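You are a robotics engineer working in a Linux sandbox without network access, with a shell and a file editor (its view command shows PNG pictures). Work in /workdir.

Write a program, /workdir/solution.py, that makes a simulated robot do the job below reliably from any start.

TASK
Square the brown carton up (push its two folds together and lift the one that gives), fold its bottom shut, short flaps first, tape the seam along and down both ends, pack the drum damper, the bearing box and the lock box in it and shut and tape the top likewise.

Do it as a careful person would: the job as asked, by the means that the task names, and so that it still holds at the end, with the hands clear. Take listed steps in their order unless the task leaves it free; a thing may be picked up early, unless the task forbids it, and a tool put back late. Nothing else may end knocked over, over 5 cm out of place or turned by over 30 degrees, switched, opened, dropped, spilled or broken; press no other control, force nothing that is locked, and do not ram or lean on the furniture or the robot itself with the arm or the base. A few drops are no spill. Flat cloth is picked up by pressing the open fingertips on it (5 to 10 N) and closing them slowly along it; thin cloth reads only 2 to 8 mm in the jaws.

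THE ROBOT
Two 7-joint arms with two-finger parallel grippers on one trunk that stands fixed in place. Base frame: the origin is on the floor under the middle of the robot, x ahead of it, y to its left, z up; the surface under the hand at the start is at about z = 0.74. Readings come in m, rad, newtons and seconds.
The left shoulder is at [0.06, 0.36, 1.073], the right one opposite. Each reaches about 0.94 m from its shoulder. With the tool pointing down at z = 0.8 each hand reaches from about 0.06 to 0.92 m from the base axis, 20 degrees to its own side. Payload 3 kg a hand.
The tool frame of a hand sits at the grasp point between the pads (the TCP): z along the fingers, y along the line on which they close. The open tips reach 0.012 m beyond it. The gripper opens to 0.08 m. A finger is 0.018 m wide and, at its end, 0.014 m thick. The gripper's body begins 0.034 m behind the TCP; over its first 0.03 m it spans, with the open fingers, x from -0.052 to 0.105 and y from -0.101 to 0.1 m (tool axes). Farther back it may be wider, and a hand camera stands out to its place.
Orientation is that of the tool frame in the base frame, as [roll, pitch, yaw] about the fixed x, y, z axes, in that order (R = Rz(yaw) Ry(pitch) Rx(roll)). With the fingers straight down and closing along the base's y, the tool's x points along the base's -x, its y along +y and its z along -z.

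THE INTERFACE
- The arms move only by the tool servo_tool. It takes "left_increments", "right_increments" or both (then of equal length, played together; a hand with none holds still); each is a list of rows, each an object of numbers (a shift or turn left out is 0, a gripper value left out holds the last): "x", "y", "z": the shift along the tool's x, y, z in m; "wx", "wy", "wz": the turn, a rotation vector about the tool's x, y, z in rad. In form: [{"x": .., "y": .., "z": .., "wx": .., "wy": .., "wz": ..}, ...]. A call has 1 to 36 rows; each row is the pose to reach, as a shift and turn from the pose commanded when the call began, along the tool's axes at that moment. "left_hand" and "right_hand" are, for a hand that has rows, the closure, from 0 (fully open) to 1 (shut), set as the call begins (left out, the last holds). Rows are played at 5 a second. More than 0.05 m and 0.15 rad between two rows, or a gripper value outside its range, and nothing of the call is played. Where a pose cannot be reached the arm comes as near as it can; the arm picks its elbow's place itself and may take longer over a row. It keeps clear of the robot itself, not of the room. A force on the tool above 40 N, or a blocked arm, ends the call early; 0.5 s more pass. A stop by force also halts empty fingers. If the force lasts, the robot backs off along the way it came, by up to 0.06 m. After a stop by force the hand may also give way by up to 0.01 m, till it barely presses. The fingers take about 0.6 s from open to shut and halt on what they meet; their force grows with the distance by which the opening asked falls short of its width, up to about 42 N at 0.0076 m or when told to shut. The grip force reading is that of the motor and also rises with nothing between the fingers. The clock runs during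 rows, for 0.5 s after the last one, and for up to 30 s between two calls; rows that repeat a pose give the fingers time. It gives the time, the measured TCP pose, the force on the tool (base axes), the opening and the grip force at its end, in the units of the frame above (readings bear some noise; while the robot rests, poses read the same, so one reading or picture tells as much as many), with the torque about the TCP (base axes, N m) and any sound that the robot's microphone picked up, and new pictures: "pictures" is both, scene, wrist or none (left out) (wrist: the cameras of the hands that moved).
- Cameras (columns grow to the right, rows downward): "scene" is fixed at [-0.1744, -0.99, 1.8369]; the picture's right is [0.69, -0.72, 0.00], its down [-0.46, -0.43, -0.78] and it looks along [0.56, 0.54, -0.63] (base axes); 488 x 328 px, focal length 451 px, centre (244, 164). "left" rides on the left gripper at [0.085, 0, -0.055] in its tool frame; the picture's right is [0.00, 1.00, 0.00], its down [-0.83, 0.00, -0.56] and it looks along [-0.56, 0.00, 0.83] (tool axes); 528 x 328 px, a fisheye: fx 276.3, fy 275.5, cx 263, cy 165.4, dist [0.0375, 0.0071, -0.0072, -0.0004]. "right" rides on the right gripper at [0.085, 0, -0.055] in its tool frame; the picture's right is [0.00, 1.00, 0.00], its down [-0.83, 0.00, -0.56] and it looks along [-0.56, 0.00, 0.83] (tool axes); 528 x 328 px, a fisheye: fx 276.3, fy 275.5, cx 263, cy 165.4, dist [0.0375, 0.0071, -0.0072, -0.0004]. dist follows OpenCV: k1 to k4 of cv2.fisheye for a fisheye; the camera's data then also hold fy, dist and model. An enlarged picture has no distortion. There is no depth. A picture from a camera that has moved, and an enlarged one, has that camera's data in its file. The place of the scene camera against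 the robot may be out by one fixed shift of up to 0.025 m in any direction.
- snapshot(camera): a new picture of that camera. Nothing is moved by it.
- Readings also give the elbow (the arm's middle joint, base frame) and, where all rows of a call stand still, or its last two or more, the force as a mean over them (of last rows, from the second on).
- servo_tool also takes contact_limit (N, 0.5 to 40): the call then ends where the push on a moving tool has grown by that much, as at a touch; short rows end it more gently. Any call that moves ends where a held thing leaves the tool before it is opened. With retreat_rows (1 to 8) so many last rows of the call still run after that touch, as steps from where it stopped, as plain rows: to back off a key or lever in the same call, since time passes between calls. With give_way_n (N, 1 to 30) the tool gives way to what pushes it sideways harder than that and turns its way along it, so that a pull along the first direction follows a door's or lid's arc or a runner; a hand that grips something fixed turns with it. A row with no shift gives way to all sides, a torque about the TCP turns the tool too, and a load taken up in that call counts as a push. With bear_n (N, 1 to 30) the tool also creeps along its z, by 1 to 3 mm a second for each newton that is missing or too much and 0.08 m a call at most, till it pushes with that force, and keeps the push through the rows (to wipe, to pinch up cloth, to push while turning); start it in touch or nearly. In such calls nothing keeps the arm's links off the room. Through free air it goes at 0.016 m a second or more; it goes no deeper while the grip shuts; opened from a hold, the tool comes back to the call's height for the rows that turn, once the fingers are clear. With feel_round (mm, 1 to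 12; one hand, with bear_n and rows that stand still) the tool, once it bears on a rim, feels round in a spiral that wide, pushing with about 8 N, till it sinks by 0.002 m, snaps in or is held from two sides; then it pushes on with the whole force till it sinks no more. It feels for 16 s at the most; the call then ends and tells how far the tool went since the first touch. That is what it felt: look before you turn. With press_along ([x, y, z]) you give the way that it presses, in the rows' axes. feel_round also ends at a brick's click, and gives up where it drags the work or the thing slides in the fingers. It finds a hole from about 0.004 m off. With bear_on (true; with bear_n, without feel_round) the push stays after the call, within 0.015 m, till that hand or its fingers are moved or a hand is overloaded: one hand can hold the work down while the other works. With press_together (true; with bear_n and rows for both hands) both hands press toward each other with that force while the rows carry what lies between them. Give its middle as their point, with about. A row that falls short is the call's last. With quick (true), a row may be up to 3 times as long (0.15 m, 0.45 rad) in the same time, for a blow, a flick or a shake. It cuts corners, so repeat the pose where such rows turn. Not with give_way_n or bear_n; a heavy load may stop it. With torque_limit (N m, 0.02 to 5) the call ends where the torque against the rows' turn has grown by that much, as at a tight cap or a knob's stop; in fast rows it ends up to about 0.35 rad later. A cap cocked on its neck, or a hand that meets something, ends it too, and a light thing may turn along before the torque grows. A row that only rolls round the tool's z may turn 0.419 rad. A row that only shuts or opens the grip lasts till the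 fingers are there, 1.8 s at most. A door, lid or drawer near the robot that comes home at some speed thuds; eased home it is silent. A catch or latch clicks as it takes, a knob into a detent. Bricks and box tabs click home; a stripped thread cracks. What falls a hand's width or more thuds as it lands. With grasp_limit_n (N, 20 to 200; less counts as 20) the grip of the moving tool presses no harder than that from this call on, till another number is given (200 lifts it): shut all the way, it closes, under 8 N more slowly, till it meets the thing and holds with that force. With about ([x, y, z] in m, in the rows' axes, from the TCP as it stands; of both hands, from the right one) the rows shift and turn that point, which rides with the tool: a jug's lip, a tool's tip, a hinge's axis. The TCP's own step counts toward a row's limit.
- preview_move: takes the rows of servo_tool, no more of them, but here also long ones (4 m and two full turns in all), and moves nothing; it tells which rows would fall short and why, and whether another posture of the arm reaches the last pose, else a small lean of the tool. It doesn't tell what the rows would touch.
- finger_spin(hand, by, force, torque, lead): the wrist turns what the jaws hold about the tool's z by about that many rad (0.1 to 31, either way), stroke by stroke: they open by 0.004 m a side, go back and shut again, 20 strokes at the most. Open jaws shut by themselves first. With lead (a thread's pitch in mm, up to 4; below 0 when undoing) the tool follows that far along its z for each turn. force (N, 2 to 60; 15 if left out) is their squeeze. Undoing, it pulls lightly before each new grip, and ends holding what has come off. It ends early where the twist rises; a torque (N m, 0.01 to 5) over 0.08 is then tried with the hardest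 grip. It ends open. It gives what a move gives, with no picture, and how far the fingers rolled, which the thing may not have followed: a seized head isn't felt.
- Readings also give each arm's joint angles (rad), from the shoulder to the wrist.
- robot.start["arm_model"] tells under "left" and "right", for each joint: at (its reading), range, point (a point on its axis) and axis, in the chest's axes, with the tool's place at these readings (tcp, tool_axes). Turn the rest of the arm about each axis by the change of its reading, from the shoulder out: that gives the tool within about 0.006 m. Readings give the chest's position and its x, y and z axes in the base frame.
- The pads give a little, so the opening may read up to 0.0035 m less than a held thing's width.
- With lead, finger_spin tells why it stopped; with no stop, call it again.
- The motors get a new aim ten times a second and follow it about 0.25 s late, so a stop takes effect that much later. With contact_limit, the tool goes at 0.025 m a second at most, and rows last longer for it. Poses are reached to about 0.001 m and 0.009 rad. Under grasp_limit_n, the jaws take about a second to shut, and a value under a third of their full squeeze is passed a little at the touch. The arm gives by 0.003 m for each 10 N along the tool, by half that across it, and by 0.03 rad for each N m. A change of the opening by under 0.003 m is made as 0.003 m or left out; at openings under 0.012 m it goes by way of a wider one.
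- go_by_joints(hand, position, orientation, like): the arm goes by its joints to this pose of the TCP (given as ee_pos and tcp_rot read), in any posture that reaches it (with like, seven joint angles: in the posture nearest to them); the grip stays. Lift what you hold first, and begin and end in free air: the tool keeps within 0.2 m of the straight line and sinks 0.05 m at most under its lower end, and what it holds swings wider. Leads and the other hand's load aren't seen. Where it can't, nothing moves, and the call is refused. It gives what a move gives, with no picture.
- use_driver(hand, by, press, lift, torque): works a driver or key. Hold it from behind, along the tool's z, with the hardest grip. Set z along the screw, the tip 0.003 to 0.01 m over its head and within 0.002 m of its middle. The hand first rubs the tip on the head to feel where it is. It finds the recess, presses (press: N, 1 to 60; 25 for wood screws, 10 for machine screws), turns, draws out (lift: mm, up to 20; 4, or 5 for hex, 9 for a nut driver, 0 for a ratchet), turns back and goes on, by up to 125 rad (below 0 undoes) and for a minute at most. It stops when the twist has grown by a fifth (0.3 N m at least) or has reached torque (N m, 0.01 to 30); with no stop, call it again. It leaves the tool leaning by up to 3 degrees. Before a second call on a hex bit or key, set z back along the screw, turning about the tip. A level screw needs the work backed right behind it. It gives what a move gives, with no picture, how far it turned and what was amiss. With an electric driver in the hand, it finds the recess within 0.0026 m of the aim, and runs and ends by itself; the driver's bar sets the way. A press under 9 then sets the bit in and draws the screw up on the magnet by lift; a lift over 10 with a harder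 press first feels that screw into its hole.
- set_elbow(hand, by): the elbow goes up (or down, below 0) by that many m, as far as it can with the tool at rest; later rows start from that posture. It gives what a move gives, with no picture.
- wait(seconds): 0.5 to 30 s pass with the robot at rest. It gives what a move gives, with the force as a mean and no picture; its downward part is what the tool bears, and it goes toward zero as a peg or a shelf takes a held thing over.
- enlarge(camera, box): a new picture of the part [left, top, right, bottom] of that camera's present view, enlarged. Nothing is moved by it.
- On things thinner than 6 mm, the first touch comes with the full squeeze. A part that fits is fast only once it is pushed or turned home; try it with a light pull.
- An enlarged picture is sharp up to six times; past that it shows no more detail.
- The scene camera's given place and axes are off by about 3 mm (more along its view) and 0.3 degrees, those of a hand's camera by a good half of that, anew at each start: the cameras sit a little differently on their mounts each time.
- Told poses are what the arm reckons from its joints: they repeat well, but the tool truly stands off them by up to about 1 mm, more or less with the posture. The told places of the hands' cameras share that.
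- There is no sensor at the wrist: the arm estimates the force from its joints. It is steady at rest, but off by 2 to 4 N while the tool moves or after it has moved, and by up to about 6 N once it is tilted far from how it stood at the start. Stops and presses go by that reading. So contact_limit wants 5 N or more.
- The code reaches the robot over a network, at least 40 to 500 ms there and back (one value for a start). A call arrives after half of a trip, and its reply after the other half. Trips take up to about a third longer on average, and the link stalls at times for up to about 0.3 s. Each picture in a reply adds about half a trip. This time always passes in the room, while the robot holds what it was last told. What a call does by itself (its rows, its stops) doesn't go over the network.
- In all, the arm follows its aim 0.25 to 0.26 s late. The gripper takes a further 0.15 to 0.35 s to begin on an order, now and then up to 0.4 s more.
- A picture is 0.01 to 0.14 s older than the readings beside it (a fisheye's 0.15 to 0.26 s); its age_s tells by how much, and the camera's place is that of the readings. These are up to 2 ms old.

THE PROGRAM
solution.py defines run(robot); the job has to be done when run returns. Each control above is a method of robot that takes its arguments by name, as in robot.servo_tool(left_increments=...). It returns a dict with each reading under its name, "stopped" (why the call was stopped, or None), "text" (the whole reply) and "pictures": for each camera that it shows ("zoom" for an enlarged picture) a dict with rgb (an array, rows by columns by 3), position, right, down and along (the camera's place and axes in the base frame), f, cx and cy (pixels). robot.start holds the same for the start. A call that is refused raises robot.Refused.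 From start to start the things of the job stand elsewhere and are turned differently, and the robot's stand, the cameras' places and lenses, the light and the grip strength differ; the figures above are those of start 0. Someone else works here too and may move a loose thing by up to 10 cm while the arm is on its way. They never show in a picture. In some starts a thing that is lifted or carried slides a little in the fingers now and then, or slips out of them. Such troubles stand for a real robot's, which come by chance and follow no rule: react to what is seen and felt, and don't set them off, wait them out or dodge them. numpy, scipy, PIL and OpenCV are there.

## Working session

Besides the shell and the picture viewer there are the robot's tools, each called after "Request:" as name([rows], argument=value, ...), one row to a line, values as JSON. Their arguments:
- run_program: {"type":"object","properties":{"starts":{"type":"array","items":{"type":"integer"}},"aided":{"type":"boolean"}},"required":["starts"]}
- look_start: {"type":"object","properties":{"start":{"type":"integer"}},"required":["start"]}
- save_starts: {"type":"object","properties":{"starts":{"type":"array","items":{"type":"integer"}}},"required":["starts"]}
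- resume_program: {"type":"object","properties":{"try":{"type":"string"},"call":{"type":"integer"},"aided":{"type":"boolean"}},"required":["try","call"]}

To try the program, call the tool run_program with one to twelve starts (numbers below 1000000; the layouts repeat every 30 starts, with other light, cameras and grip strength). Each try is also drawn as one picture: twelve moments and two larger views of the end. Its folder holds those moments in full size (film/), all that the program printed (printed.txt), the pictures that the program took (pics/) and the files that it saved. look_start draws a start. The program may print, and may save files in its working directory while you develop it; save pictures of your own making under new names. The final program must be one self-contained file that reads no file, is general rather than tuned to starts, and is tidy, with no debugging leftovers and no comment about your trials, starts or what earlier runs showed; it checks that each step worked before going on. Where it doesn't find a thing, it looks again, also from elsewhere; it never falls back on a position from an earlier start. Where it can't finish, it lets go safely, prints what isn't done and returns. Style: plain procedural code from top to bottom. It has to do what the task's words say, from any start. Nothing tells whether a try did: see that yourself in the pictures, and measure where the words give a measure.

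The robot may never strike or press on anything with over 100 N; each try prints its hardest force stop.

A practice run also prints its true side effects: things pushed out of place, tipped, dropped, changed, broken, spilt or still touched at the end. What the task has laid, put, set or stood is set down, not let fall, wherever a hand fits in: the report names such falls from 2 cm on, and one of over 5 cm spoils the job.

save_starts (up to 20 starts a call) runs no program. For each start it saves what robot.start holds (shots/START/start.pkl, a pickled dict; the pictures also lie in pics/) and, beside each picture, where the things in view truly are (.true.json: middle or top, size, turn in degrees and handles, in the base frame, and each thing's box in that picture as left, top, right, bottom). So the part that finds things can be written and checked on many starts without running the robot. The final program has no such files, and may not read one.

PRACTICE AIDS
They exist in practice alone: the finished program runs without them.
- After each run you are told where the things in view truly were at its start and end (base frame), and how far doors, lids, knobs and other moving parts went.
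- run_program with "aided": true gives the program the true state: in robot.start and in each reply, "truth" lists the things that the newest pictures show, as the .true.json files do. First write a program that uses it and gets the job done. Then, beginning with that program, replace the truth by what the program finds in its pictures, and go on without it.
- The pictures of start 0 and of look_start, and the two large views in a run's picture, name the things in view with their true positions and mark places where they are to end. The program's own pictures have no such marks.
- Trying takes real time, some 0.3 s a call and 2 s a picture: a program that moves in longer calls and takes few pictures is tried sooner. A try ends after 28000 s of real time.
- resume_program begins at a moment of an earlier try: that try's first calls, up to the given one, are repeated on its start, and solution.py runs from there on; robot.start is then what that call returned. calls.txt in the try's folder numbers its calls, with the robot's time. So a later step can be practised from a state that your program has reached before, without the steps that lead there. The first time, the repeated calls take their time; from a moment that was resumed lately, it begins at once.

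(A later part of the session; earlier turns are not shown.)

```bash
cd /workdir && cat aid.py && cat mk3.py && cat ov.py && cat mont.py
```

```text
# ================= development shim (not part of the final program)
import json, time, copy
AID = SimpleNamespace(truth={}, seen={}, n=0, looks=[], lo=None, calls=0, use=USE, verbose=VERBOSE)
LO, HI = np.array([-2.86, -1.73, -2.86, .105, -2.86, -.576, -3.65]), np.array([2.86, 1.73, 2.86, 3.04, 2.86, 3.12, 2.08])
def r3(v, n=3): return np.round(np.asarray(v, float), n).tolist()
def _keep(r, new=False):
    t = r.get('truth')
    if t:
        t = t.get('things', t) if isinstance(t, dict) else t
        if new: AID.seen = {}
        AID.seen.update({a['name']: a for a in t}); AID.truth.update(AID.seen)
    return r
class Spy:
    def __init__(s, r): s.r = r; s.start = r.start; s.Refused = r.Refused
    def __getattr__(s, name):
        def f(**k):
            import sys
            r = _keep(getattr(s.r, name)(**k)); AID.calls += 1
            if name in ('servo_tool', 'set_elbow', 'go_by_joints'):
                fr = sys._getframe(1); chain = []
                while fr and fr.f_code.co_name != 'run':
                    if fr.f_code.co_name not in ('move', 'go', 'travel', '<lambda>'): chain.append('%s:%d' % (fr.f_code.co_name, fr.f_lineno))
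                    fr = fr.f_back
                hs = [h for h in HANDS if h + '_increments' in k or k.get('hand') == h]
                out = []
                for h in hs:
                    q = np.array(r[h + '_joint angles']); m = np.minimum(q - LO, HI - q); m[3] -= 0.35
                    out.append('%s %s F%s w%.4f' % (h[0], r3(r[h + '_ee_pos'], 4), r3(r[h + '_contact_force'], 0), r[h + '_gripper_width']) + (' Q%d %s' % (m.argmin() + 1, r3(q, 2)) if m.min() < 0.12 or name != 'servo_tool' else ''))
                extra = [l[:150] for l in r['text'].split('\n') if l and not l.startswith(('time', 'left_', 'right_', 'chest', 'left joints', 'right joints', 'stops so'))]
                print('#%d t%.0f %s' % (AID.calls, r['time'], chain[0] if chain else ''), *out, *extra, file=AID.log, flush=True)
                if (r['stopped'] and 'as was asked' not in r['stopped']) or any('reach' in e or 'short' in e for e in extra): print('  ! #%d' % AID.calls, chain[:2], str(r['stopped'] or extra)[:140], file=AID.seelog, flush=True)
                if chain and chain[0].startswith(('lay_tape', 'put_gun_back')) and 'right' in hs and 'left' not in hs and S.gun_in_hand and 'contact_limit' not in k and robot_aided():
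                    g = {a['name']: a for a in (lambda t: t.get('things', t) if isinstance(t, dict) else t)(s.r.snapshot(camera='right').get('truth') or [])}.get('red tape gun'); AID.calls += 1
                    T = pose(r['right_ee_pos'], Rotation.from_euler('xyz', r['right_tcp_rot']).as_matrix())
                    if g: print('     ingrip #%d %s mm grip %.0f' % (AID.calls, r3((at(gun_hold() @ inv(T), g['centre']) - [0, 0, 0.029]) * 1000, 0), r['right_gripper_force']), file=AID.seelog, flush=True)
            return r
        return f
def robot_aided(): return bool(AID.truth)
_look = look
def look(hands=HANDS):
    AID.seen = {}
    pics = _look(hands); AID.n += 1
    AID.looks.append(dict(n=AID.n, call=AID.calls, step=AID.step, hands=list(hands), truth=AID.seen, jaws=[jaws(h) for h in hands], tools=[measured(h).tolist() for h in HANDS], pos=[list(map(float, p['position'])) for p in pics],
                          carton=None if not hasattr(S, 'carton') else {k: np.asarray(v).tolist() for k, v in vars(S.carton).items()}))
    json.dump(AID.looks, open('looks.json', 'w'))
    return pics
def true_carton(seen, guess):
    P = []; Q = []
    side = {'front': (0, -.0765, .0505), 'back': (0, .0765, .0505), 'left': (.107, 0, .047), 'right': (-.107, 0, .047)}
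    for n, t in seen.items():
        w = n.split()
        if n == 'brown carton': P.append((0, -.0765, 0)); Q.append(t['centre'])
        elif n.endswith('wall'): P.append((*side[w[2]][:2], 0)); Q.append(t['centre'])
        elif n.endswith('flap'): s = side[w[2]]; P.append((s[0], s[1], s[2] * (1 if w[3] == 'top' else -1))); Q.append(t['pivot'])
    if len(P) < 4: return None
    th = [t['now'] if 'back' not in n else 180 - t['now'] for n, t in seen.items() if n.endswith('wall')]; th = np.mean(th) if th else 90
    P = np.array(P); Q = np.array(Q); P[:, 0] -= P[:, 1] * cos(th); P[:, 1] *= sin(th)
    R = Rotation.align_vectors(Q - Q.mean(0), P - P.mean(0))[0].as_matrix(); c = Q.mean(0) - R @ P.mean(0)
    sg = np.sign(np.diag(R.T @ guess.pose[:3, :3])); R = R * sg
    off = Rotation.from_matrix(R @ guess.pose[:3, :3].T).as_rotvec(degrees=True)
    end, other = ('top', 'bottom') if sg[2] > 0 else ('bottom', 'top')
    ang = lambda w, e: seen.get('brown carton %s %s flap' % (w, e), {}).get('now')
    names = ('back', 'front') if sg[1] > 0 else ('front', 'back')
    out = copy.deepcopy(guess); out.pose = pose([c[0], c[1], guess.pose[2, 3]], rot(Z, off[2]) @ guess.pose[:3, :3])
    out.shear = -sg[0] * sg[1] / np.tan(np.radians(th)); out.long = [g if ang(n, end) is None else ang(n, end) for n, g in zip(names, guess.long)]
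    sh = [ang(w, end) for w in ('left', 'right') if ang(w, end) is not None]; out.short = min(sh) if sh else guess.short
    out.note = 'dz %.4f tip %.1f short %s other %s' % (c[2] - guess.pose[2, 3], np.hypot(*off[:2]), [ang(w, end) for w in ('left', 'right')], [ang(w, other) for w in side])
    out.bad = np.hypot(*off[:2]) > 15 or th < 45
    return out
def tell(c): return '%s yaw %.1f shear %.2f long %s' % (r3(c.pose[:2, 3], 4), wrap(bearing_of(c.pose[:3, np.argmin(abs(c.pose[2, :2]))]), 90), c.shear, r3(c.long, 0))
def both(name, true, show):
    real = globals().get(name)
    def f(*a):
        t = true(*a); v = None
        if real:
            t0 = time.process_time(); v = real(*a); t0 = time.process_time() - t0
        if show: print(file=None if AID.verbose or name == 'see_carton' else AID.log, end=''); print('   %s #%d' % (name[4:], AID.calls), *[x for x in a[1:] if isinstance(x, str)], show(t, v) + (' (%.1fs)' % t0 if real and t0 > 3 else ''), file=AID.seelog, flush=True)
        return v if name in AID.use or 'all' in AID.use else t
    globals()[name] = f
def t_table(pics): S.edge = getattr(S, 'edge', 0.545)
def t_flat(pics):
    c = AID.seen.get('brown carton') or AID.seen.get('brown carton inside') and None
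    if c: return on_table(*c['centre'][:2], c['yaw'] + 90) @ pose([0, -0.075, 0])
    c = AID.seen.get('brown carton front top flap')
    if c: return on_table(*c['pivot'][:2], bearing_of(np.subtract(c['centre'], c['pivot']))) @ pose([-0.0505, -0.075, 0])
def t_gun(pics):
    g = AID.seen.get('red tape gun')
    if not g and 'see_gun' not in AID.use and 'all' not in AID.use:
        S.robot.snapshot(camera='scene'); g = AID.truth.get('red tape gun')
        if not g:
            keep = dict(S.aim); go(right=pose([0.62, -0.5, 1.1], downward(180))); S.robot.snapshot(camera='right'); g = AID.truth.get('red tape gun'); go(right=keep['right'])
        AID.looks[-1]['truth']['red tape gun'] = g
    return on_table(*g['centre'][:2], g['yaw']) if g else None
def t_part(pics, name, near=None):
    g = AID.seen.get(name)
    if not g: return None
    yaw = g['yaw'] if near is None else bearing_of(near.pose[:3, 0]) + wrap(g['yaw'] - bearing_of(near.pose[:3, 0]), 90 if name == BEARING else 180)
    if name == DAMPER: yaw = AID.rod + wrap(g['yaw'] - AID.rod, 180)
    return SimpleNamespace(name=name, size=PARTS[name], pose=on_table(*g['centre'][:2], yaw))
AID.rod = 20
def t_carton(pics, guess):
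    c = true_carton(AID.seen, guess)
    if c is None: return None
    AID.note = c.note; bad = c.bad; del c.note, c.bad
    return None if bad else c
def t_inside(pics, name):
    g = AID.seen.get(name); AID.note = str(g and (r3(at(inv(rim()), g['centre'])), g['yaw'], g['tilt']))
    return bool(g) and bool(np.all(np.abs(at(inv(rim()), g['centre'])) < (0.1, 0.075, 0.1)))
def planar(t, v):
    if t is None or v is None: return '%s | %s' % tuple(None if a is None else (r3(a[:2, 3]), round(bearing_of(a[:3, 0]))) for a in (t, v))
    return 'true %s %.0f err %s mm %.1f deg' % (r3(t[:2, 3]), bearing_of(t[:3, 0]), r3((v - t)[:2, 3] * 1000, 1), wrap(bearing_of(v[:3, 0]) - bearing_of(t[:3, 0]), 90))
if 'see_table' not in globals():
    see_table = t_table
    def is_table(points): return bool(np.all((points[:, 0] > S.edge) & (points[:, 1] < 0.47)))
both('see_flat', t_flat, planar); both('see_gun', t_gun, planar)
both('see_part', t_part, lambda t, v: planar(t and t.pose, v and v.pose))
both('see_carton', t_carton, lambda t, v: (tell(t) if t else 'None') + ' ' + getattr(AID, 'note', '') + ('' if v is None else ' | SEEN ' + tell(v)))
both('see_inside', t_inside, lambda t, v: '%s %s seen %s' % (t, AID.note, v))
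both('see_tape', lambda pics: True, lambda t, v: str(v))
_run = run
AID.states = {}
def dump(v):
    if isinstance(v, SimpleNamespace): return {'__ns': dump(vars(v))}
    if isinstance(v, dict): return {k: dump(x) for k, x in v.items()}
    if isinstance(v, np.ndarray): return {'__a': v.tolist()}
    if isinstance(v, tuple): return {'__t': [dump(x) for x in v]}
    if isinstance(v, list): return [dump(x) for x in v]
    return v.item() if isinstance(v, np.generic) else v
def undump(v):
        if '__ns' in v: return SimpleNamespace(**undump(v['__ns']))
        if '__a' in v: return np.array(v['__a'])
        if '__t' in v: return tuple(map(undump, v['__t']))
        return {k: undump(x) for k, x in v.items()}
    return [undump(x) for x in v] if isinstance(v, list) else v
def resume(): vars(S).update(undump(STATE))
def _named(name, step):
    def f():
        AID.states[name] = dict(call=AID.calls, S=dump({k: v for k, v in vars(S).items() if k in ('spot', 'edge', 'carton', 'gun', 'gun_home', 'parts', 'flat', 'table', 'white')})); json.dump(AID.states, open('states.json', 'w'))
        AID.step = name; print('== %s #%d t%.0f' % (name, AID.calls, S.reply.get('time', 0)), file=AID.seelog, flush=True); print('==', name, file=AID.log); step()
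    return f
def run(robot):
    global STEPS
    AID.log = open('moves.txt', 'w'); AID.seelog = open('seen.txt', 'w'); AID.calls = CALL0; _keep(robot.start); robot = Spy(robot)
    if 'left_ee_pos' not in robot.start: robot.start = robot.wait(seconds=0.5)
    steps = STEPS[FIRST:LAST]
    if FIRST: steps = (('resume', resume),) + steps
    STEPS = tuple((n, _named(n, f)) for n, f in steps)
    _run(robot); AID.log.close()
#!/usr/bin/env python3
# mk3.py USE [RUN STEPNUMBER [LAST]] : builds solution.py with the shim, resuming at a step of an earlier run
import sys,json,ast
a=sys.argv[1:]+['']*4; first,last,call,state=0,99,0,None
if a[1]:
    st=json.load(open('runs/%s/states.json'%a[1])); first=int(a[2]); last=int(a[3] or 99)
    src=open('p3_job.py').read(); import re
    name=re.findall(r'^    \("([a-z ]+)", ',src[src.index('STEPS = ('):],re.M)[first]
    call,state=st[name]['call'],st[name]['S']; print('resume',a[1],'call',call,name)
s=''.join(open(f).read() for f in ('p1_base.py','p2_see.py','p3_job.py'))+'\nUSE, VERBOSE, FIRST, LAST, CALL0 = %r, 0, %d, %d, %d\nSTATE = %r\n'%(a[0],first,last,call,state)+open('aid.py').read()
ast.parse(s); open('solution.py','w').write(s)
import json,glob,sys
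from lib import *
def load(f):
    j=json.load(open(f[:-4]+'.json')); j['rgb']=cv2.imread(f)[:,:,::-1].copy(); return j
def project(pic,P):
    d=(np.asarray(P,float)-pic['position'])@np.array([pic['right'],pic['down'],pic['along']]).T
    if pic.get('model')=='fisheye':
        r=np.hypot(d[...,0],d[...,1]); t=np.arctan2(r,d[...,2]); k=pic['dist']
        s=t*(1+k[0]*t**2+k[1]*t**4+k[2]*t**6+k[3]*t**8)/np.maximum(r,1e-9)
    else: s=1/d[...,2]
    return np.stack([pic['cx']+pic['f']*d[...,0]*s,pic['cy']+pic.get('fy',pic['f'])*d[...,1]*s],-1)
def plane(pic,o,u,v,ur,vr,res):
    a=np.arange(*ur,res); b=np.arange(*vr,res)
    P=np.array(o)+a[None,:,None]*np.array(u)+b[:,None,None]*np.array(v)
    m=project(pic,P).astype(np.float32)-0.5
    return cv2.remap(pic['rgb'],m[...,0],m[...,1],cv2.INTER_LINEAR)
def grid(im,ur,vr,res,g=0.02):
    im=im.copy(); o=im.copy()
    for x in np.arange(np.ceil(ur[0]/g),ur[1]/g)*g:
        c=int(round((x-ur[0])/res)); cv2.line(o,(c,0),(c,9999),(255,255,0),1); cv2.putText(im,'%d'%round(x*1000),(c+1,10),0,0.3,(0,255,255))
    for y in np.arange(np.ceil(vr[0]/g),vr[1]/g)*g:
        c=int(round((y-vr[0])/res)); cv2.line(o,(0,c),(9999,c),(255,255,0),1); cv2.putText(im,'%d'%round(y*1000),(1,c-1),0,0.3,(0,255,255))
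    return cv2.addWeighted(im,0.75,o,0.25,0)
import sys, cv2, numpy as np
def mont(files, out, cols=3, scale=1.0, label=True):
    ims=[]
    for f in files:
        im=cv2.imread(f)
        im=cv2.resize(im,None,fx=scale,fy=scale,interpolation=cv2.INTER_CUBIC if scale>1 else cv2.INTER_AREA)
        if label: cv2.putText(im,'/'.join(f.split('/')[-3:]),(3,12),0,0.4,(0,255,255),1)
        ims.append(im)
    h=max(i.shape[0] for i in ims); w=max(i.shape[1] for i in ims)
    rows=(len(ims)+cols-1)//cols
    M=np.zeros((rows*h,cols*w,3),np.uint8)
    for k,i in enumerate(ims):
        M[k//cols*h:k//cols*h+i.shape[0],k%cols*w:k%cols*w+i.shape[1]]=i
    cv2.imwrite(out,M)
if __name__=='__main__':
    mont(sys.argv[4:],sys.argv[1],int(sys.argv[2]),float(sys.argv[3]))
```

```bash
cd /workdir && sed -n 298,436p p3_job.py
```

```text
        move(*beside(-0.006, *heights), step=0.006)
        move(*beside(0.015, *heights), step=0.006)
        return False
    go(*on_arc(range(40, 101, 10), squeeze), step=0.008, turn=3.5, rest=1)
    go([shifted(S.aim["left"], [0, 0.03, 0.01]), shifted(S.aim["left"], [0, 0.07, 0.15])])
    move(right=on_arc([110, 120, 128, 134], squeeze)[1], step=0.008, rest=30)
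    go(right=on_arc([125, 115, 105, 95, 85, 75], squeeze)[1], step=0.01)
    go(right=shifted(S.aim["right"], [0, -0.04, 0.05]), step=0.02)
    lying = fold @ pose([0, -LENGTH / 2, WIDTH / 2 + BOARD], np.column_stack([Y, -Z, -X]))
    S.carton = SimpleNamespace(pose=lying, shear=0.05, short=0, long=[0, 0], lower=0)
    return True


def square_up():
    for heights, squeeze in (((0.0046, 0.0098), 0.012), ((0.0042, 0.009), 0.015), ((0.0052, 0.0106), 0.015), ((0.0038, 0.0082), 0.017)):
        slide_flat_carton()
        if lift_fold(heights, squeeze):
            must(abs(check_carton("the carton did not open").shear) < 0.3, "the carton does not stay square")
            return
    raise NotDone("the carton's folds do not give")


# ---------------------------------------------------------------- turning the carton

def lowest(C):
    return min(at(C, panel)[:, 2].min() for panel in panels(S.carton))


def quarter_turn(hold, trouble):
    """Clamp the carton between the hands at hold (in its frame) and tip its top away from the robot."""
    C = S.carton.pose
    axis = np.argmax(np.abs(C[1, :3]))
    across = C[:3, axis] * np.sign(C[1, axis])
    half = (LENGTH, WIDTH)[axis] / 2 + BOARD
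    start = pose(at(C, hold), rot(Z, bearing_of(across) - 90))
    carried = inv(start) @ C

    def clamp(frames, gap):
        return {hand: [T @ pose(axes=rot(Y, -38)) @ fingertip([0, SIDE[hand] * (half + gap), 0], downward(90 * SIDE[hand], -46), -1)
                       for T in frames] for hand in HANDS}

    path = []
    for s in np.linspace(0, 1, 13):
        T = blend(start, pose([*S.spot, 0]), s) @ pose(axes=rot(Y, 90 * s))
        path.append(raised(T, TABLE + 0.012 - lowest(T @ carried)))
    end = raised(path[-1], -0.012)
    above = clamp([raised(start, 0.09)], 0.06)
    travel(**{hand: above[hand][0] for hand in HANDS}, opening={hand: 0.045 for hand in HANDS})
    go(**clamp([start], 0.02))
    go(**clamp([start], -0.005), step=0.005, rest=2)
    go(**clamp(path, -0.005), step=0.02, rest=1)
    move(**clamp([raised(end, -0.002)], -0.005), step=0.004, rest=2)
    go(**clamp([end], 0.025), step=0.01)
    go(**clamp([raised(end, 0.1) @ pose(axes=rot(Y, -45))], 0.06))
    S.carton.pose = end @ carried
    check_carton(trouble)


def carry_by_flap(goal):
    """Pinch the upright long flap on the carton's -y side with the right hand and slide the carton's rim to goal."""
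    start, pinch = rim(), pose([0, -(WIDTH + BOARD) / 2, 0.064], downward(180))
    travel(right=raised(start @ pinch, 0.05), opening={"right": 0.04})
    go(right=start @ pinch, step=0.02)
    must(0.001 < set_jaws("right", 0) < 0.008, "the fingers missed the long flap")
    go(right=[raised(blend(start, goal, s), 0.001) @ pinch for s in np.linspace(0, 1, 10)] + [goal @ pinch], step=0.015, turn=6, rest=1)
    set_jaws("right", 0.04)
    go(right=raised(S.aim["right"], 0.05))
    S.carton.pose = goal @ pose([0, 0, -WALL / 2])


def bring_to_spot(trouble):
    """Have the standing carton on the work spot with its length pointing away from the robot."""
    for _ in range(3):
        goal = pose([*S.spot, rim()[2, 3]])
        distance, angle = apart(rim(), goal)
        if distance < 0.015 and angle < 4:
            return
        carry_by_flap(goal)
        check_carton(trouble)
    raise NotDone(trouble)


def turn_upright():
    """Two quarter turns take the carton from its open end onto its taped one."""
    quarter_turn([0, 0, 0.005], "the carton did not come to stand on its end")
    quarter_turn([0, 0, -0.022], "the carton did not come to stand on its bottom")
    S.carton = SimpleNamespace(pose=S.carton.pose @ pose(axes=rot(Y, 180)), shear=-S.carton.shear, short=0, long=[0, 0], lower=90)
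    bring_to_spot("the upright carton could not be brought to the work spot")


# ---------------------------------------------------------------- the flaps

def on_flap(out, half, angle, radius):
    """The point on the outer face of the flap hinged at out * half, and that face's normal. 0 is upright, 90 shut."""
    along, normal = Z * cos(angle) - out * sin(angle), out * cos(angle) + Z * sin(angle)
    return out * half + along * radius + normal * BOARD, normal


def crease_short_flaps():
    """Bend both short flaps far in, so that they rest more than half shut. The carton's length lies across.

    The hands push along one line, since the carton, open at both ends, would otherwise be sheared flat.
    """
    def tips(angles, out=0.0, up=0.0):
        ways = [], []
        for hand, way in zip(HANDS, ways):
            axes = rot(Y, 38 * SIDE[hand]) @ downward(90)
            for angle in angles:
                place, normal = on_flap(SIDE[hand] * X, LENGTH / 2, angle, np.interp(angle, (0, 60), (0.055, 0.04)))
                place = place + normal * (out + 0.012 * abs(normal @ axes[:, 1])) + [0, 0.03, up - BOARD]
                way.append(rim() @ pose(place, axes) @ pose([0, 0, -0.012]))
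        return ways

    travel(*(way[0] for way in tips([0], 0.04, 0.05)), opening={hand: 0 for hand in HANDS})
    go(*tips([0], 0.012), step=0.02)
    go(*tips([0, 20, 40, 60, 80, 100, 115, 125]), step=0.008, rest=10)
    go(*tips([110, 90, 70, 55]), step=0.015)
    go(*tips([55], 0.07, 0.04))
    S.carton.short = 65


def fold_short_flaps():
    """Fold both short flaps in at once; the right hand is left holding them down.

    It straddles the far flap and pulls it down, while the left hand pushes the near one
    a little ahead, so that the right hand's free finger lands on it.
    """
    def holder(angle, out=0.0):
        place = on_flap(X, LENGTH / 2, angle, 0.06)[0] - BOARD * Z
        return rim() @ pose(place + [out - 0.04, -0.045, 0.012], downward(-90))

    def pusher(angle, out=0.0):
        place = on_flap(-X, LENGTH / 2, angle, 0.056)[0] - BOARD * Z
        lean, behind = rot(Y, -15), np.interp(angle, (75, 90), (0.054, 0.04))
        return rim() @ pose(place + [-out, 0.045, 0] - lean @ X * behind, lean @ downward(90)) @ pose([0, 0, -0.012])

    travel(raised(pusher(0, 0.018), 0.06), raised(holder(0, 0.018), 0.06), opening={hand: 0.08 for hand in HANDS})
    go(pusher(0, 0.018), holder(0, 0.018), step=0.02)
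    go([pusher(a) for a in (0, 15, 35, 55, 72, 85, 90, 90)], [holder(a) for a in (0, 15, 30, 40, 50, 62, 75, 90)], step=0.006, rest=2)
```

```bash
cd /workdir && ls runs | tail -20; grep -n "lay_tape\|ingrip" runs/047_start2/moves.txt | tail -45 | cut -c1-200; cat runs/047_start2/seen.txt | tail -50 | cut -c1-200
```

```text
037_start6
038_start0
038_start10
038_start3
038_start6
039_start6
040_start6
041_start6
042_start6
043_start6
044_start6
045_start0
045_start10
045_start12
045_start3
046_start12
047_start1
047_start12
047_start2
047_start4
99:#123 t225 lay_tape:922 r [0.6797, -0.5001, 0.8991] F[-1.0, 1.0, -5.0] w0.0218
100:#125 t232 lay_tape:922 r [0.8146, -0.0803, 1.0528] F[-2.0, 0.0, -4.0] w0.0218
111:#137 t252 lay_tape:950 l [0.5686, -0.0005, 0.9799] F[-1.0, -2.0, -1.0] w0.0517
112:#138 t256 lay_tape:951 l [0.6839, -0.0224, 0.9543] F[-0.0, 2.0, 0.0] w0.0636
113:#139 t258 lay_tape:952 l [0.6834, -0.023, 0.9335] F[-1.0, -0.0, 8.0] w0.0636
120:#146 t285 lay_tape:962 r [0.4073, -0.0819, 1.0222] F[-2.0, 0.0, -3.0] w0.0218 Q4 [-0.51, -0.53, 0.92, 2.84, 2.08, 1.34, 0.0]
121:#148 t288 lay_tape:963 l [0.6627, 0.0725, 1.0836] F[-1.0, 0.0, 0.0] w0.0636 r [0.4379, -0.3019, 1.1223] F[-2.0, 1.0, -2.0] w0.0218 Q4 [-0.77, -0.5, 0.34, 2.68, 1.36, 1.69, 0.11]
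223:#297 t559 lay_tape:922 r [0.7185, -0.5419, 0.8493] F[0.0, 0.0, 1.0] w0.0000 stopped in row 5 (right hand): the held thing left the tool; the commanded pose is now the measured one
230:#309 t576 lay_tape:922 r [0.68, -0.4998, 0.8996] F[-2.0, -0.0, -2.0] w0.0218
231:#311 t582 lay_tape:922 r [0.8106, -0.0811, 0.9763] F[-1.0, -2.0, -4.0] w0.0218
245:#326 t606 lay_tape:950 l [0.5619, 0.0022, 0.9093] F[-1.0, -2.0, -1.0] w0.0517 heard: snap, thud, thud
246:#327 t610 lay_tape:951 l [0.6761, -0.0211, 0.8844] F[-0.0, 3.0, -0.0] w0.0637
247:#328 t611 lay_tape:952 l [0.6754, -0.0218, 0.8605] F[-2.0, -0.0, 2.0] w0.0637
256:#337 t641 lay_tape:962 r [0.4085, -0.0744, 0.9426] F[-3.0, 1.0, -4.0] w0.0218 Q4 [-0.92, -0.25, 1.36, 2.8, 2.17, 1.26, -0.28]
257:#339 t644 lay_tape:963 l [0.658, 0.0749, 1.0133] F[-0.0, -0.0, -0.0] w0.0637 r [0.4338, -0.2951, 1.043] F[-2.0, -1.0, -2.0] w0.0218 Q4 [-0.98, -0.4, 0.61, 2.75, 1.43, 1.64, -0.09]
== standing it bottom up #67 t119
   carton #78 [0.649, -0.08] yaw 0.1 shear 0.01 long [0.0, 0.0] dz -0.0002 tip 0.0 short [0.0, 0.1] other [1.1, 1.4, 0.0, -0.0]
== folding the bottom shut #78 t138
   carton #87 [0.6485, -0.08] yaw 0.9 shear 0.02 long [0.0, 0.0] dz -0.0002 tip 0.0 short [64.2, 65.4] other [1.1, 1.3, 0.0, -0.0]
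   carton #97 [0.661, -0.0805] yaw -0.1 shear 0.03 long [0.0, 0.0] dz -0.0002 tip 0.0 short [64.1, 65.3] other [1.0, 1.2, 0.0, -0.0]
== taping the bottom #114 t209
   gun #119 ([0.783, -0.555], -9) | None
     ingrip #124 [0.0, 0.0, 1.0] mm grip 40
     ingrip #126 [1.0, 0.0, 2.0] mm grip 40
     ingrip #147 [1.0, 0.0, 1.0] mm grip 40
     ingrip #150 [-1.0, -0.0, 0.0] mm grip 40
     ingrip #152 [0.0, -0.0, 1.0] mm grip 40
   carton #159 [0.667, -0.0809] yaw 3.0 shear 0.04 long [90.0, 90.0] dz -0.0002 tip 0.1 short [90.0, 90.0] other [0.7, 1.5, None, -0.0]
   tape #162 None
== turning the carton upright #162 t306
   carton #173 [0.654, -0.0802] yaw -0.5 shear 0.04 long [90.0, 90.0] dz -0.0029 tip 2.3 short [89.9, 89.9] other [0.7, 1.3, None, -0.0]
   carton #184 [0.6565, -0.08] yaw -1.1 shear 0.04 long [90.0, 90.0] dz -0.0000 tip 0.0 short [None, None] other [0.7, 1.3, 0.2, 0.0]
== spreading the top flaps #184 t343
   carton #193 [0.6542, -0.0792] yaw -0.9 shear -0.04 long [-70.0, -70.0] dz 0.0001 tip 0.0 short [0.2, 0.0] other [90.2, 90.0, 89.9, 89.9]
== packing the drum damper #193 t359
   part #197 drum damper ([0.723, 0.31], 0) | None
   carton #208 [0.6545, -0.0785] yaw -0.9 shear -0.04 long [-70.0, -70.0] dz 0.0001 tip 0.0 short [0.2, 0.0] other [90.2, 90.0, 89.8, 89.8]
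   inside #211 drum damper True ([0.003, -0.034, -0.082], -10.0, 0) seen None
== packing the bearing box #211 t392
   part #215 bearing box ([0.663, 0.214], -69) | None
   carton #227 [0.6545, -0.0785] yaw -0.9 shear -0.04 long [-70.0, -70.0] dz 0.0001 tip 0.0 short [0.2, 0.0] other [90.1, 90.0, 89.8, 89.8]
   inside #230 bearing box True ([0.047, 0.016, -0.084], 92.0, 0) seen None
== packing the lock box #230 t424
   part #234 lock box ([0.725, 0.401], 0) | None
  ! #238 ['lower_into_carton:796', 'pack:807'] stopped in row 4 (left hand): the held thing left the tool; the commanded pose is now the measured one
   carton #243 [0.6545, -0.0785] yaw -0.9 shear -0.04 long [-70.0, -70.0] dz 0.0001 tip 0.0 short [0.2, 0.0] other [90.1, 90.0, 89.8, 89.8]
   inside #246 lock box False ([0.053, 0.478, -0.084], -1.0, 0) seen None
   part #251 lock box ([0.715, 0.399], -1) | None
   part #255 lock box ([0.715, 0.399], -1) | None
   carton #266 [0.6545, -0.0785] yaw -0.9 shear -0.04 long [-70.0, -70.0] dz 0.0001 tip 0.0 short [0.2, 0.0] other [90.1, 90.0, 89.8, 89.8]
   inside #269 lock box True ([-0.026, 0.017, -0.077], -1.0, 4) seen None
== folding the top shut #269 t485
== taping the top #289 t543
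   gun #293 ([0.783, -0.555], -9) | None
  ! #297 ['lay_tape:922', 'tape_seam:971'] stopped in row 5 (right hand): the held thing left the tool; the commanded pose is now the measured one
     ingrip #298 [1.0, -70.0, -66.0] mm grip 29
   gun #302 ([0.751, -0.58], 12) | None
   gun #305 ([0.751, -0.58], 12) | None
     ingrip #310 [0.0, 1.0, 1.0] mm grip 40
     ingrip #312 [1.0, 0.0, 1.0] mm grip 40
     ingrip #338 [6.0, 0.0, 3.0] mm grip 40
     ingrip #341 [6.0, -0.0, 3.0] mm grip 40
     ingrip #343 [6.0, 0.0, 2.0] mm grip 40
   carton #351 None ([-0.026, 0.017, -0.077], -1.0, 4)
   carton #355 None ([-0.026, 0.017, -0.077], -1.0, 4)
```

```bash
cd /workdir && sed -n 95,124p runs/047_start2/moves.txt | cut -c1-170; echo; sed -n 228,258p runs/047_start2/moves.txt | cut -c1-170; echo; grep -A32 "taping the top" runs/047_start4/moves.txt | cut -c1-170
```

```text
#116 t215 straighten:233 r [0.6794, -0.5383, 0.9676] F[-1.0, -2.0, -0.0] w0.0799 Q4 [-0.27, 0.39, -0.01, 1.8, 0.0, 0.95, -0.12]
#120 t218 take_gun:850 r [0.7397, -0.5649, 0.8081] F[1.0, -0.0, 0.0] w0.0480
#121 t220 take_gun:851 r [0.7397, -0.5653, 0.77] F[-2.0, 0.0, 4.0] w0.0480
#122 t222 set_jaws:203 r [0.7396, -0.565, 0.7694] F[1.0, -0.0, 3.0] w0.0218
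#123 t225 lay_tape:922 r [0.6797, -0.5001, 0.8991] F[-1.0, 1.0, -5.0] w0.0218
#125 t232 lay_tape:922 r [0.8146, -0.0803, 1.0528] F[-2.0, 0.0, -4.0] w0.0218
#127 t234 roll:916 r [0.8007, -0.0818, 1.0528] F[0.0, 1.0, -5.0] w0.0218 heard: rip
#128 t235 roll:916 r [0.8004, -0.082, 1.0527] F[0.0, 1.0, -4.0] w0.0218
#129 t236 roll:916 r [0.7996, -0.0818, 1.0627] F[0.0, 0.0, -5.0] w0.0218
#130 t240 roll:916 r [0.7982, -0.0812, 1.1078] F[-0.0, 0.0, -4.0] w0.0218 heard: rip, rip
#131 t242 roll:916 r [0.7851, -0.0807, 1.1152] F[-2.0, -0.0, 2.0] w0.0218 heard: rip
#132 t243 roll:916 r [0.7849, -0.0807, 1.115] F[-2.0, -1.0, 8.0] w0.0218
#133 t244 roll:916 r [0.7662, -0.0805, 1.115] F[-0.0, 1.0, 10.0] w0.0218 heard: rip
#134 t246 roll:916 r [0.7656, -0.0807, 1.115] F[-0.0, 0.0, 8.0] w0.0218
#135 t248 roll:916 r [0.741, -0.0807, 1.1145] F[-1.0, 0.0, 8.0] w0.0218 heard: rip
#136 t250 roll:916 r [0.7063, -0.0805, 1.1148] F[0.0, 0.0, 8.0] w0.0218 heard: rip
#137 t252 lay_tape:950 l [0.5686, -0.0005, 0.9799] F[-1.0, -2.0, -1.0] w0.0517
#138 t256 lay_tape:951 l [0.6839, -0.0224, 0.9543] F[-0.0, 2.0, 0.0] w0.0636
#139 t258 lay_tape:952 l [0.6834, -0.023, 0.9335] F[-1.0, -0.0, 8.0] w0.0636
#140 t265 roll:916 r [0.5469, -0.0814, 1.1072] F[-1.0, 0.0, 8.0] w0.0218 heard: rip, rip, rip, rip, rip
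#141 t269 roll:916 r [0.488, -0.0815, 1.0964] F[-1.0, -0.0, 6.0] w0.0218 heard: rip, rip
#142 t276 roll:916 r [0.4076, -0.0813, 1.0203] F[-7.0, 1.0, -2.0] w0.0218 Q4 [-0.52, -0.52, 0.95, 2.88, 2.22, 1.37, -0.33] heard: rip
#143 t278 roll:916 r [0.4064, -0.0817, 1.0018] F[-5.0, 1.0, -0.0] w0.0218 Q4 [-0.56, -0.44, 0.99, 2.87, 2.22, 1.36, -0.42]
#144 t280 roll:916 r [0.4068, -0.0813, 0.9852] F[-7.0, 1.0, -3.0] w0.0218 Q4 [-0.6, -0.36, 1.03, 2.86, 2.22, 1.34, -0.49]
#145 t283 roll:916 r [0.4488, -0.0815, 1.0222] F[-4.0, 1.0, -5.0] w0.0218 Q4 [-0.63, -0.36, 0.97, 2.71, 2.01, 1.27, -0.04] heard: snap
#146 t285 lay_tape:962 r [0.4073, -0.0819, 1.0222] F[-2.0, 0.0, -3.0] w0.0218 Q4 [-0.51, -0.53, 0.92, 2.84, 2.08, 1.34, 0.0]
#148 t288 lay_tape:963 l [0.6627, 0.0725, 1.0836] F[-1.0, 0.0, 0.0] w0.0636 r [0.4379, -0.3019, 1.1223] F[-2.0, 1.0, -2.0] w0.0218 Q4 [-0.77, -0.5, 0.34, 2.68, 1.36, 1.69
#149 t290 put_gun_back:869 r [0.6194, -0.4812, 0.9794] F[-2.0, 1.0, -5.0] w0.0218
#151 t293 put_gun_back:871 r [0.7394, -0.5652, 0.7891] F[-0.0, 1.0, -2.0] w0.0218
#153 t295 put_gun_back:873 r [0.7397, -0.5653, 0.7694] F[-0.0, -0.0, 1.0] w0.0218

#307 t571 take_gun:851 r [0.7137, -0.6059, 0.7695] F[-2.0, 1.0, 4.0] w0.0476
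#308 t573 set_jaws:203 r [0.7139, -0.6057, 0.7699] F[-2.0, 1.0, 6.0] w0.0218
#309 t576 lay_tape:922 r [0.68, -0.4998, 0.8996] F[-2.0, -0.0, -2.0] w0.0218
#311 t582 lay_tape:922 r [0.8106, -0.0811, 0.9763] F[-1.0, -2.0, -4.0] w0.0218
#313 t584 roll:916 r [0.7957, -0.0814, 0.9769] F[2.0, -0.0, -3.0] w0.0218 heard: rip
#314 t585 roll:916 r [0.794, -0.0817, 0.9768] F[4.0, -1.0, -2.0] w0.0218
#315 t587 roll:916 r [0.7931, -0.0817, 0.9873] F[4.0, -1.0, -5.0] w0.0218 heard: snap, rip
#316 t590 roll:916 r [0.7919, -0.0811, 1.0327] F[1.0, 2.0, -2.0] w0.0218 heard: rip, rip
#317 t592 roll:916 r [0.7807, -0.0813, 1.0352] F[5.0, 2.0, -4.0] w0.0224 heard: rip
#318 t593 roll:916 r [0.7805, -0.0815, 1.0346] F[5.0, 2.0, 2.0] w0.0224
#319 t594 roll:916 r [0.7806, -0.0815, 1.0346] F[5.0, 2.0, 3.0] w0.0224
#320 t595 roll:916 r [0.7806, -0.0815, 1.0346] F[5.0, 1.0, 3.0] w0.0224
#321 t596 roll:916 r [0.7807, -0.0816, 1.0345] F[5.0, 2.0, 5.0] w0.0224
#322 t598 roll:916 r [0.763, -0.0809, 1.0343] F[6.0, 0.0, 4.0] w0.0239
#323 t600 roll:916 r [0.7376, -0.0797, 1.0331] F[8.0, 1.0, 1.0] w0.0270
#324 t601 roll:916 r [0.7376, -0.0797, 1.0331] F[8.0, 1.0, 1.0] w0.0270
#325 t604 roll:916 r [0.7033, -0.0804, 1.0307] F[7.0, -0.0, 1.0] w0.0301
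#326 t606 lay_tape:950 l [0.5619, 0.0022, 0.9093] F[-1.0, -2.0, -1.0] w0.0517 heard: snap, thud, thud
#327 t610 lay_tape:951 l [0.6761, -0.0211, 0.8844] F[-0.0, 3.0, -0.0] w0.0637
#328 t611 lay_tape:952 l [0.6754, -0.0218, 0.8605] F[-2.0, -0.0, 2.0] w0.0637
#329 t619 roll:916 r [0.5377, -0.077, 1.021] F[-2.0, -0.0, -4.0] w0.0218
#330 t622 roll:916 r [0.4848, -0.0758, 1.013] F[-1.0, 0.0, -3.0] w0.0218 Q4 [-0.94, -0.28, 1.26, 2.59, 1.96, 1.24, 0.08]
#331 t629 roll:916 r [0.4073, -0.0744, 0.9428] F[-4.0, 0.0, -3.0] w0.0218 Q4 [-1.0, -0.27, 1.46, 2.84, 2.31, 1.36, -0.64]
#332 t631 roll:916 r [0.4091, -0.0745, 0.9228] F[-2.0, 1.0, -3.0] w0.0218 Q4 [-1.29, -0.29, 1.74, 2.82, 2.33, 1.41, -0.67]
#333 t633 roll:916 r [0.4089, -0.0748, 0.9069] F[-1.0, 0.0, -3.0] w0.0218 Q4 [-1.41, -0.38, 1.88, 2.81, 2.38, 1.5, -0.66]
#334 t636 roll:916 r [0.4493, -0.0749, 0.9418] F[-3.0, 3.0, -4.0] w0.0218 Q4 [-1.32, -0.26, 1.7, 2.69, 2.13, 1.29, -0.26]
#335 t638 roll:916 r [0.4608, -0.0751, 0.9483] F[-1.0, -0.0, -4.0] w0.0218 Q4 [-1.35, -0.27, 1.71, 2.65, 2.08, 1.28, -0.16]
#336 t639 roll:916 r [0.4678, -0.0753, 0.9507] F[-1.0, -1.0, -4.0] w0.0218 Q4 [-1.38, -0.28, 1.73, 2.63, 2.06, 1.29, -0.1]
#337 t641 lay_tape:962 r [0.4085, -0.0744, 0.9426] F[-3.0, 1.0, -4.0] w0.0218 Q4 [-0.92, -0.25, 1.36, 2.8, 2.17, 1.26, -0.28]
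#339 t644 lay_tape:963 l [0.658, 0.0749, 1.0133] F[-0.0, -0.0, -0.0] w0.0637 r [0.4338, -0.2951, 1.043] F[-2.0, -1.0, -2.0] w0.0218 Q4 [-0.98, -0.4, 0.61, 2.75, 1.43, 1.6
#340 t646 put_gun_back:869 r [0.62, -0.4802, 0.9785] F[-3.0, 2.0, -3.0] w0.0218

== taping the top
#281 t557 find_gun:831 r [0.6813, -0.5234, 0.9654] F[1.0, 1.0, -1.0] w0.0799
#282 t559 straighten:233 r [0.6802, -0.5247, 0.9672] F[-1.0, 0.0, -2.0] w0.0799 Q4 [-0.26, 0.39, -0.0, 1.82, 0.0, 0.94, -0.22]
#286 t563 take_gun:850 r [0.7428, -0.5452, 0.8093] F[-1.0, 2.0, -1.0] w0.0479
#287 t566 take_gun:851 r [0.7425, -0.5458, 0.771] F[-1.0, 0.0, 2.0] w0.0479
#288 t568 set_jaws:203 r [0.7422, -0.5454, 0.7697] F[-0.0, 1.0, 4.0] w0.0220
#289 t570 lay_tape:922 r [0.7169, -0.528, 0.8519] F[-1.0, 1.0, -3.0] w0.0000 stopped in row 5 (right hand): the held thing left the tool; the commanded pose is now the me
#291 t571 lift_to:223 r [0.7167, -0.5284, 0.9393] F[0.0, 1.0, -2.0] w0.0000
#292 t573 find_gun:831 r [0.6787, -0.5249, 0.9674] F[-0.0, -1.0, -2.0] w0.0797
#295 t576 find_gun:831 r [0.6496, -0.5243, 0.9676] F[1.0, 0.0, -2.0] w0.0797
#298 t580 take_gun:850 r [0.7131, -0.5444, 0.8096] F[-0.0, 1.0, -0.0] w0.0477
#299 t582 take_gun:851 r [0.7127, -0.5454, 0.7698] F[-2.0, 1.0, 3.0] w0.0477
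#300 t584 set_jaws:203 r [0.7129, -0.5452, 0.7696] F[-2.0, 2.0, 4.0] w0.0220
#301 t587 lay_tape:922 r [0.6799, -0.4994, 0.8998] F[-3.0, -0.0, -8.0] w0.0220
#303 t593 lay_tape:922 r [0.8299, -0.0838, 0.9766] F[-5.0, -1.0, -7.0] w0.0220
#305 t595 roll:916 r [0.8158, -0.0835, 0.9775] F[1.0, -1.0, -8.0] w0.0220
#306 t596 roll:916 r [0.8129, -0.0837, 0.9779] F[2.0, -1.0, -7.0] w0.0220 heard: rip
#307 t598 roll:916 r [0.8136, -0.0836, 0.9869] F[1.0, -2.0, -8.0] w0.0220
#308 t601 roll:916 r [0.8121, -0.0831, 1.0329] F[-0.0, -1.0, -5.0] w0.0220 heard: rip, rip
#309 t603 roll:916 r [0.8011, -0.0835, 1.037] F[5.0, -1.0, -8.0] w0.0221 heard: rip
#310 t605 roll:916 r [0.8015, -0.0843, 1.0348] F[3.0, -0.0, -6.0] w0.0221
#311 t606 roll:916 r [0.8019, -0.0843, 1.0346] F[3.0, -0.0, -2.0] w0.0221
#312 t607 roll:916 r [0.8016, -0.0841, 1.0345] F[3.0, -1.0, -0.0] w0.0221
#313 t608 roll:916 r [0.8016, -0.0841, 1.0345] F[3.0, -1.0, -0.0] w0.0221
#314 t610 roll:916 r [0.8021, -0.0841, 1.0343] F[3.0, -1.0, 2.0] w0.0221
#315 t611 roll:916 r [0.783, -0.0841, 1.0344] F[4.0, 1.0, 3.0] w0.0239
#316 t614 roll:916 r [0.7581, -0.0823, 1.0325] F[6.0, 0.0, 2.0] w0.0268
#317 t616 roll:916 r [0.7231, -0.0823, 1.031] F[4.0, 1.0, -4.0] w0.0301
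#318 t618 lay_tape:950 l [0.5824, -0.0001, 0.9099] F[-1.0, -1.0, 0.0] w0.0518
#319 t622 lay_tape:951 l [0.6971, -0.0257, 0.8842] F[-3.0, -1.0, -0.0] w0.0637 heard: snap, thud, thud
#320 t624 lay_tape:952 l [0.6969, -0.0253, 0.8601] F[-2.0, -1.0, 0.0] w0.0637
#321 t632 roll:916 r [0.5582, -0.0768, 1.0209] F[-2.0, 0.0, -8.0] w0.0220
#322 t635 roll:916 r [0.5055, -0.0763, 1.0127] F[-4.0, 1.0, -8.0] w0.0220
```

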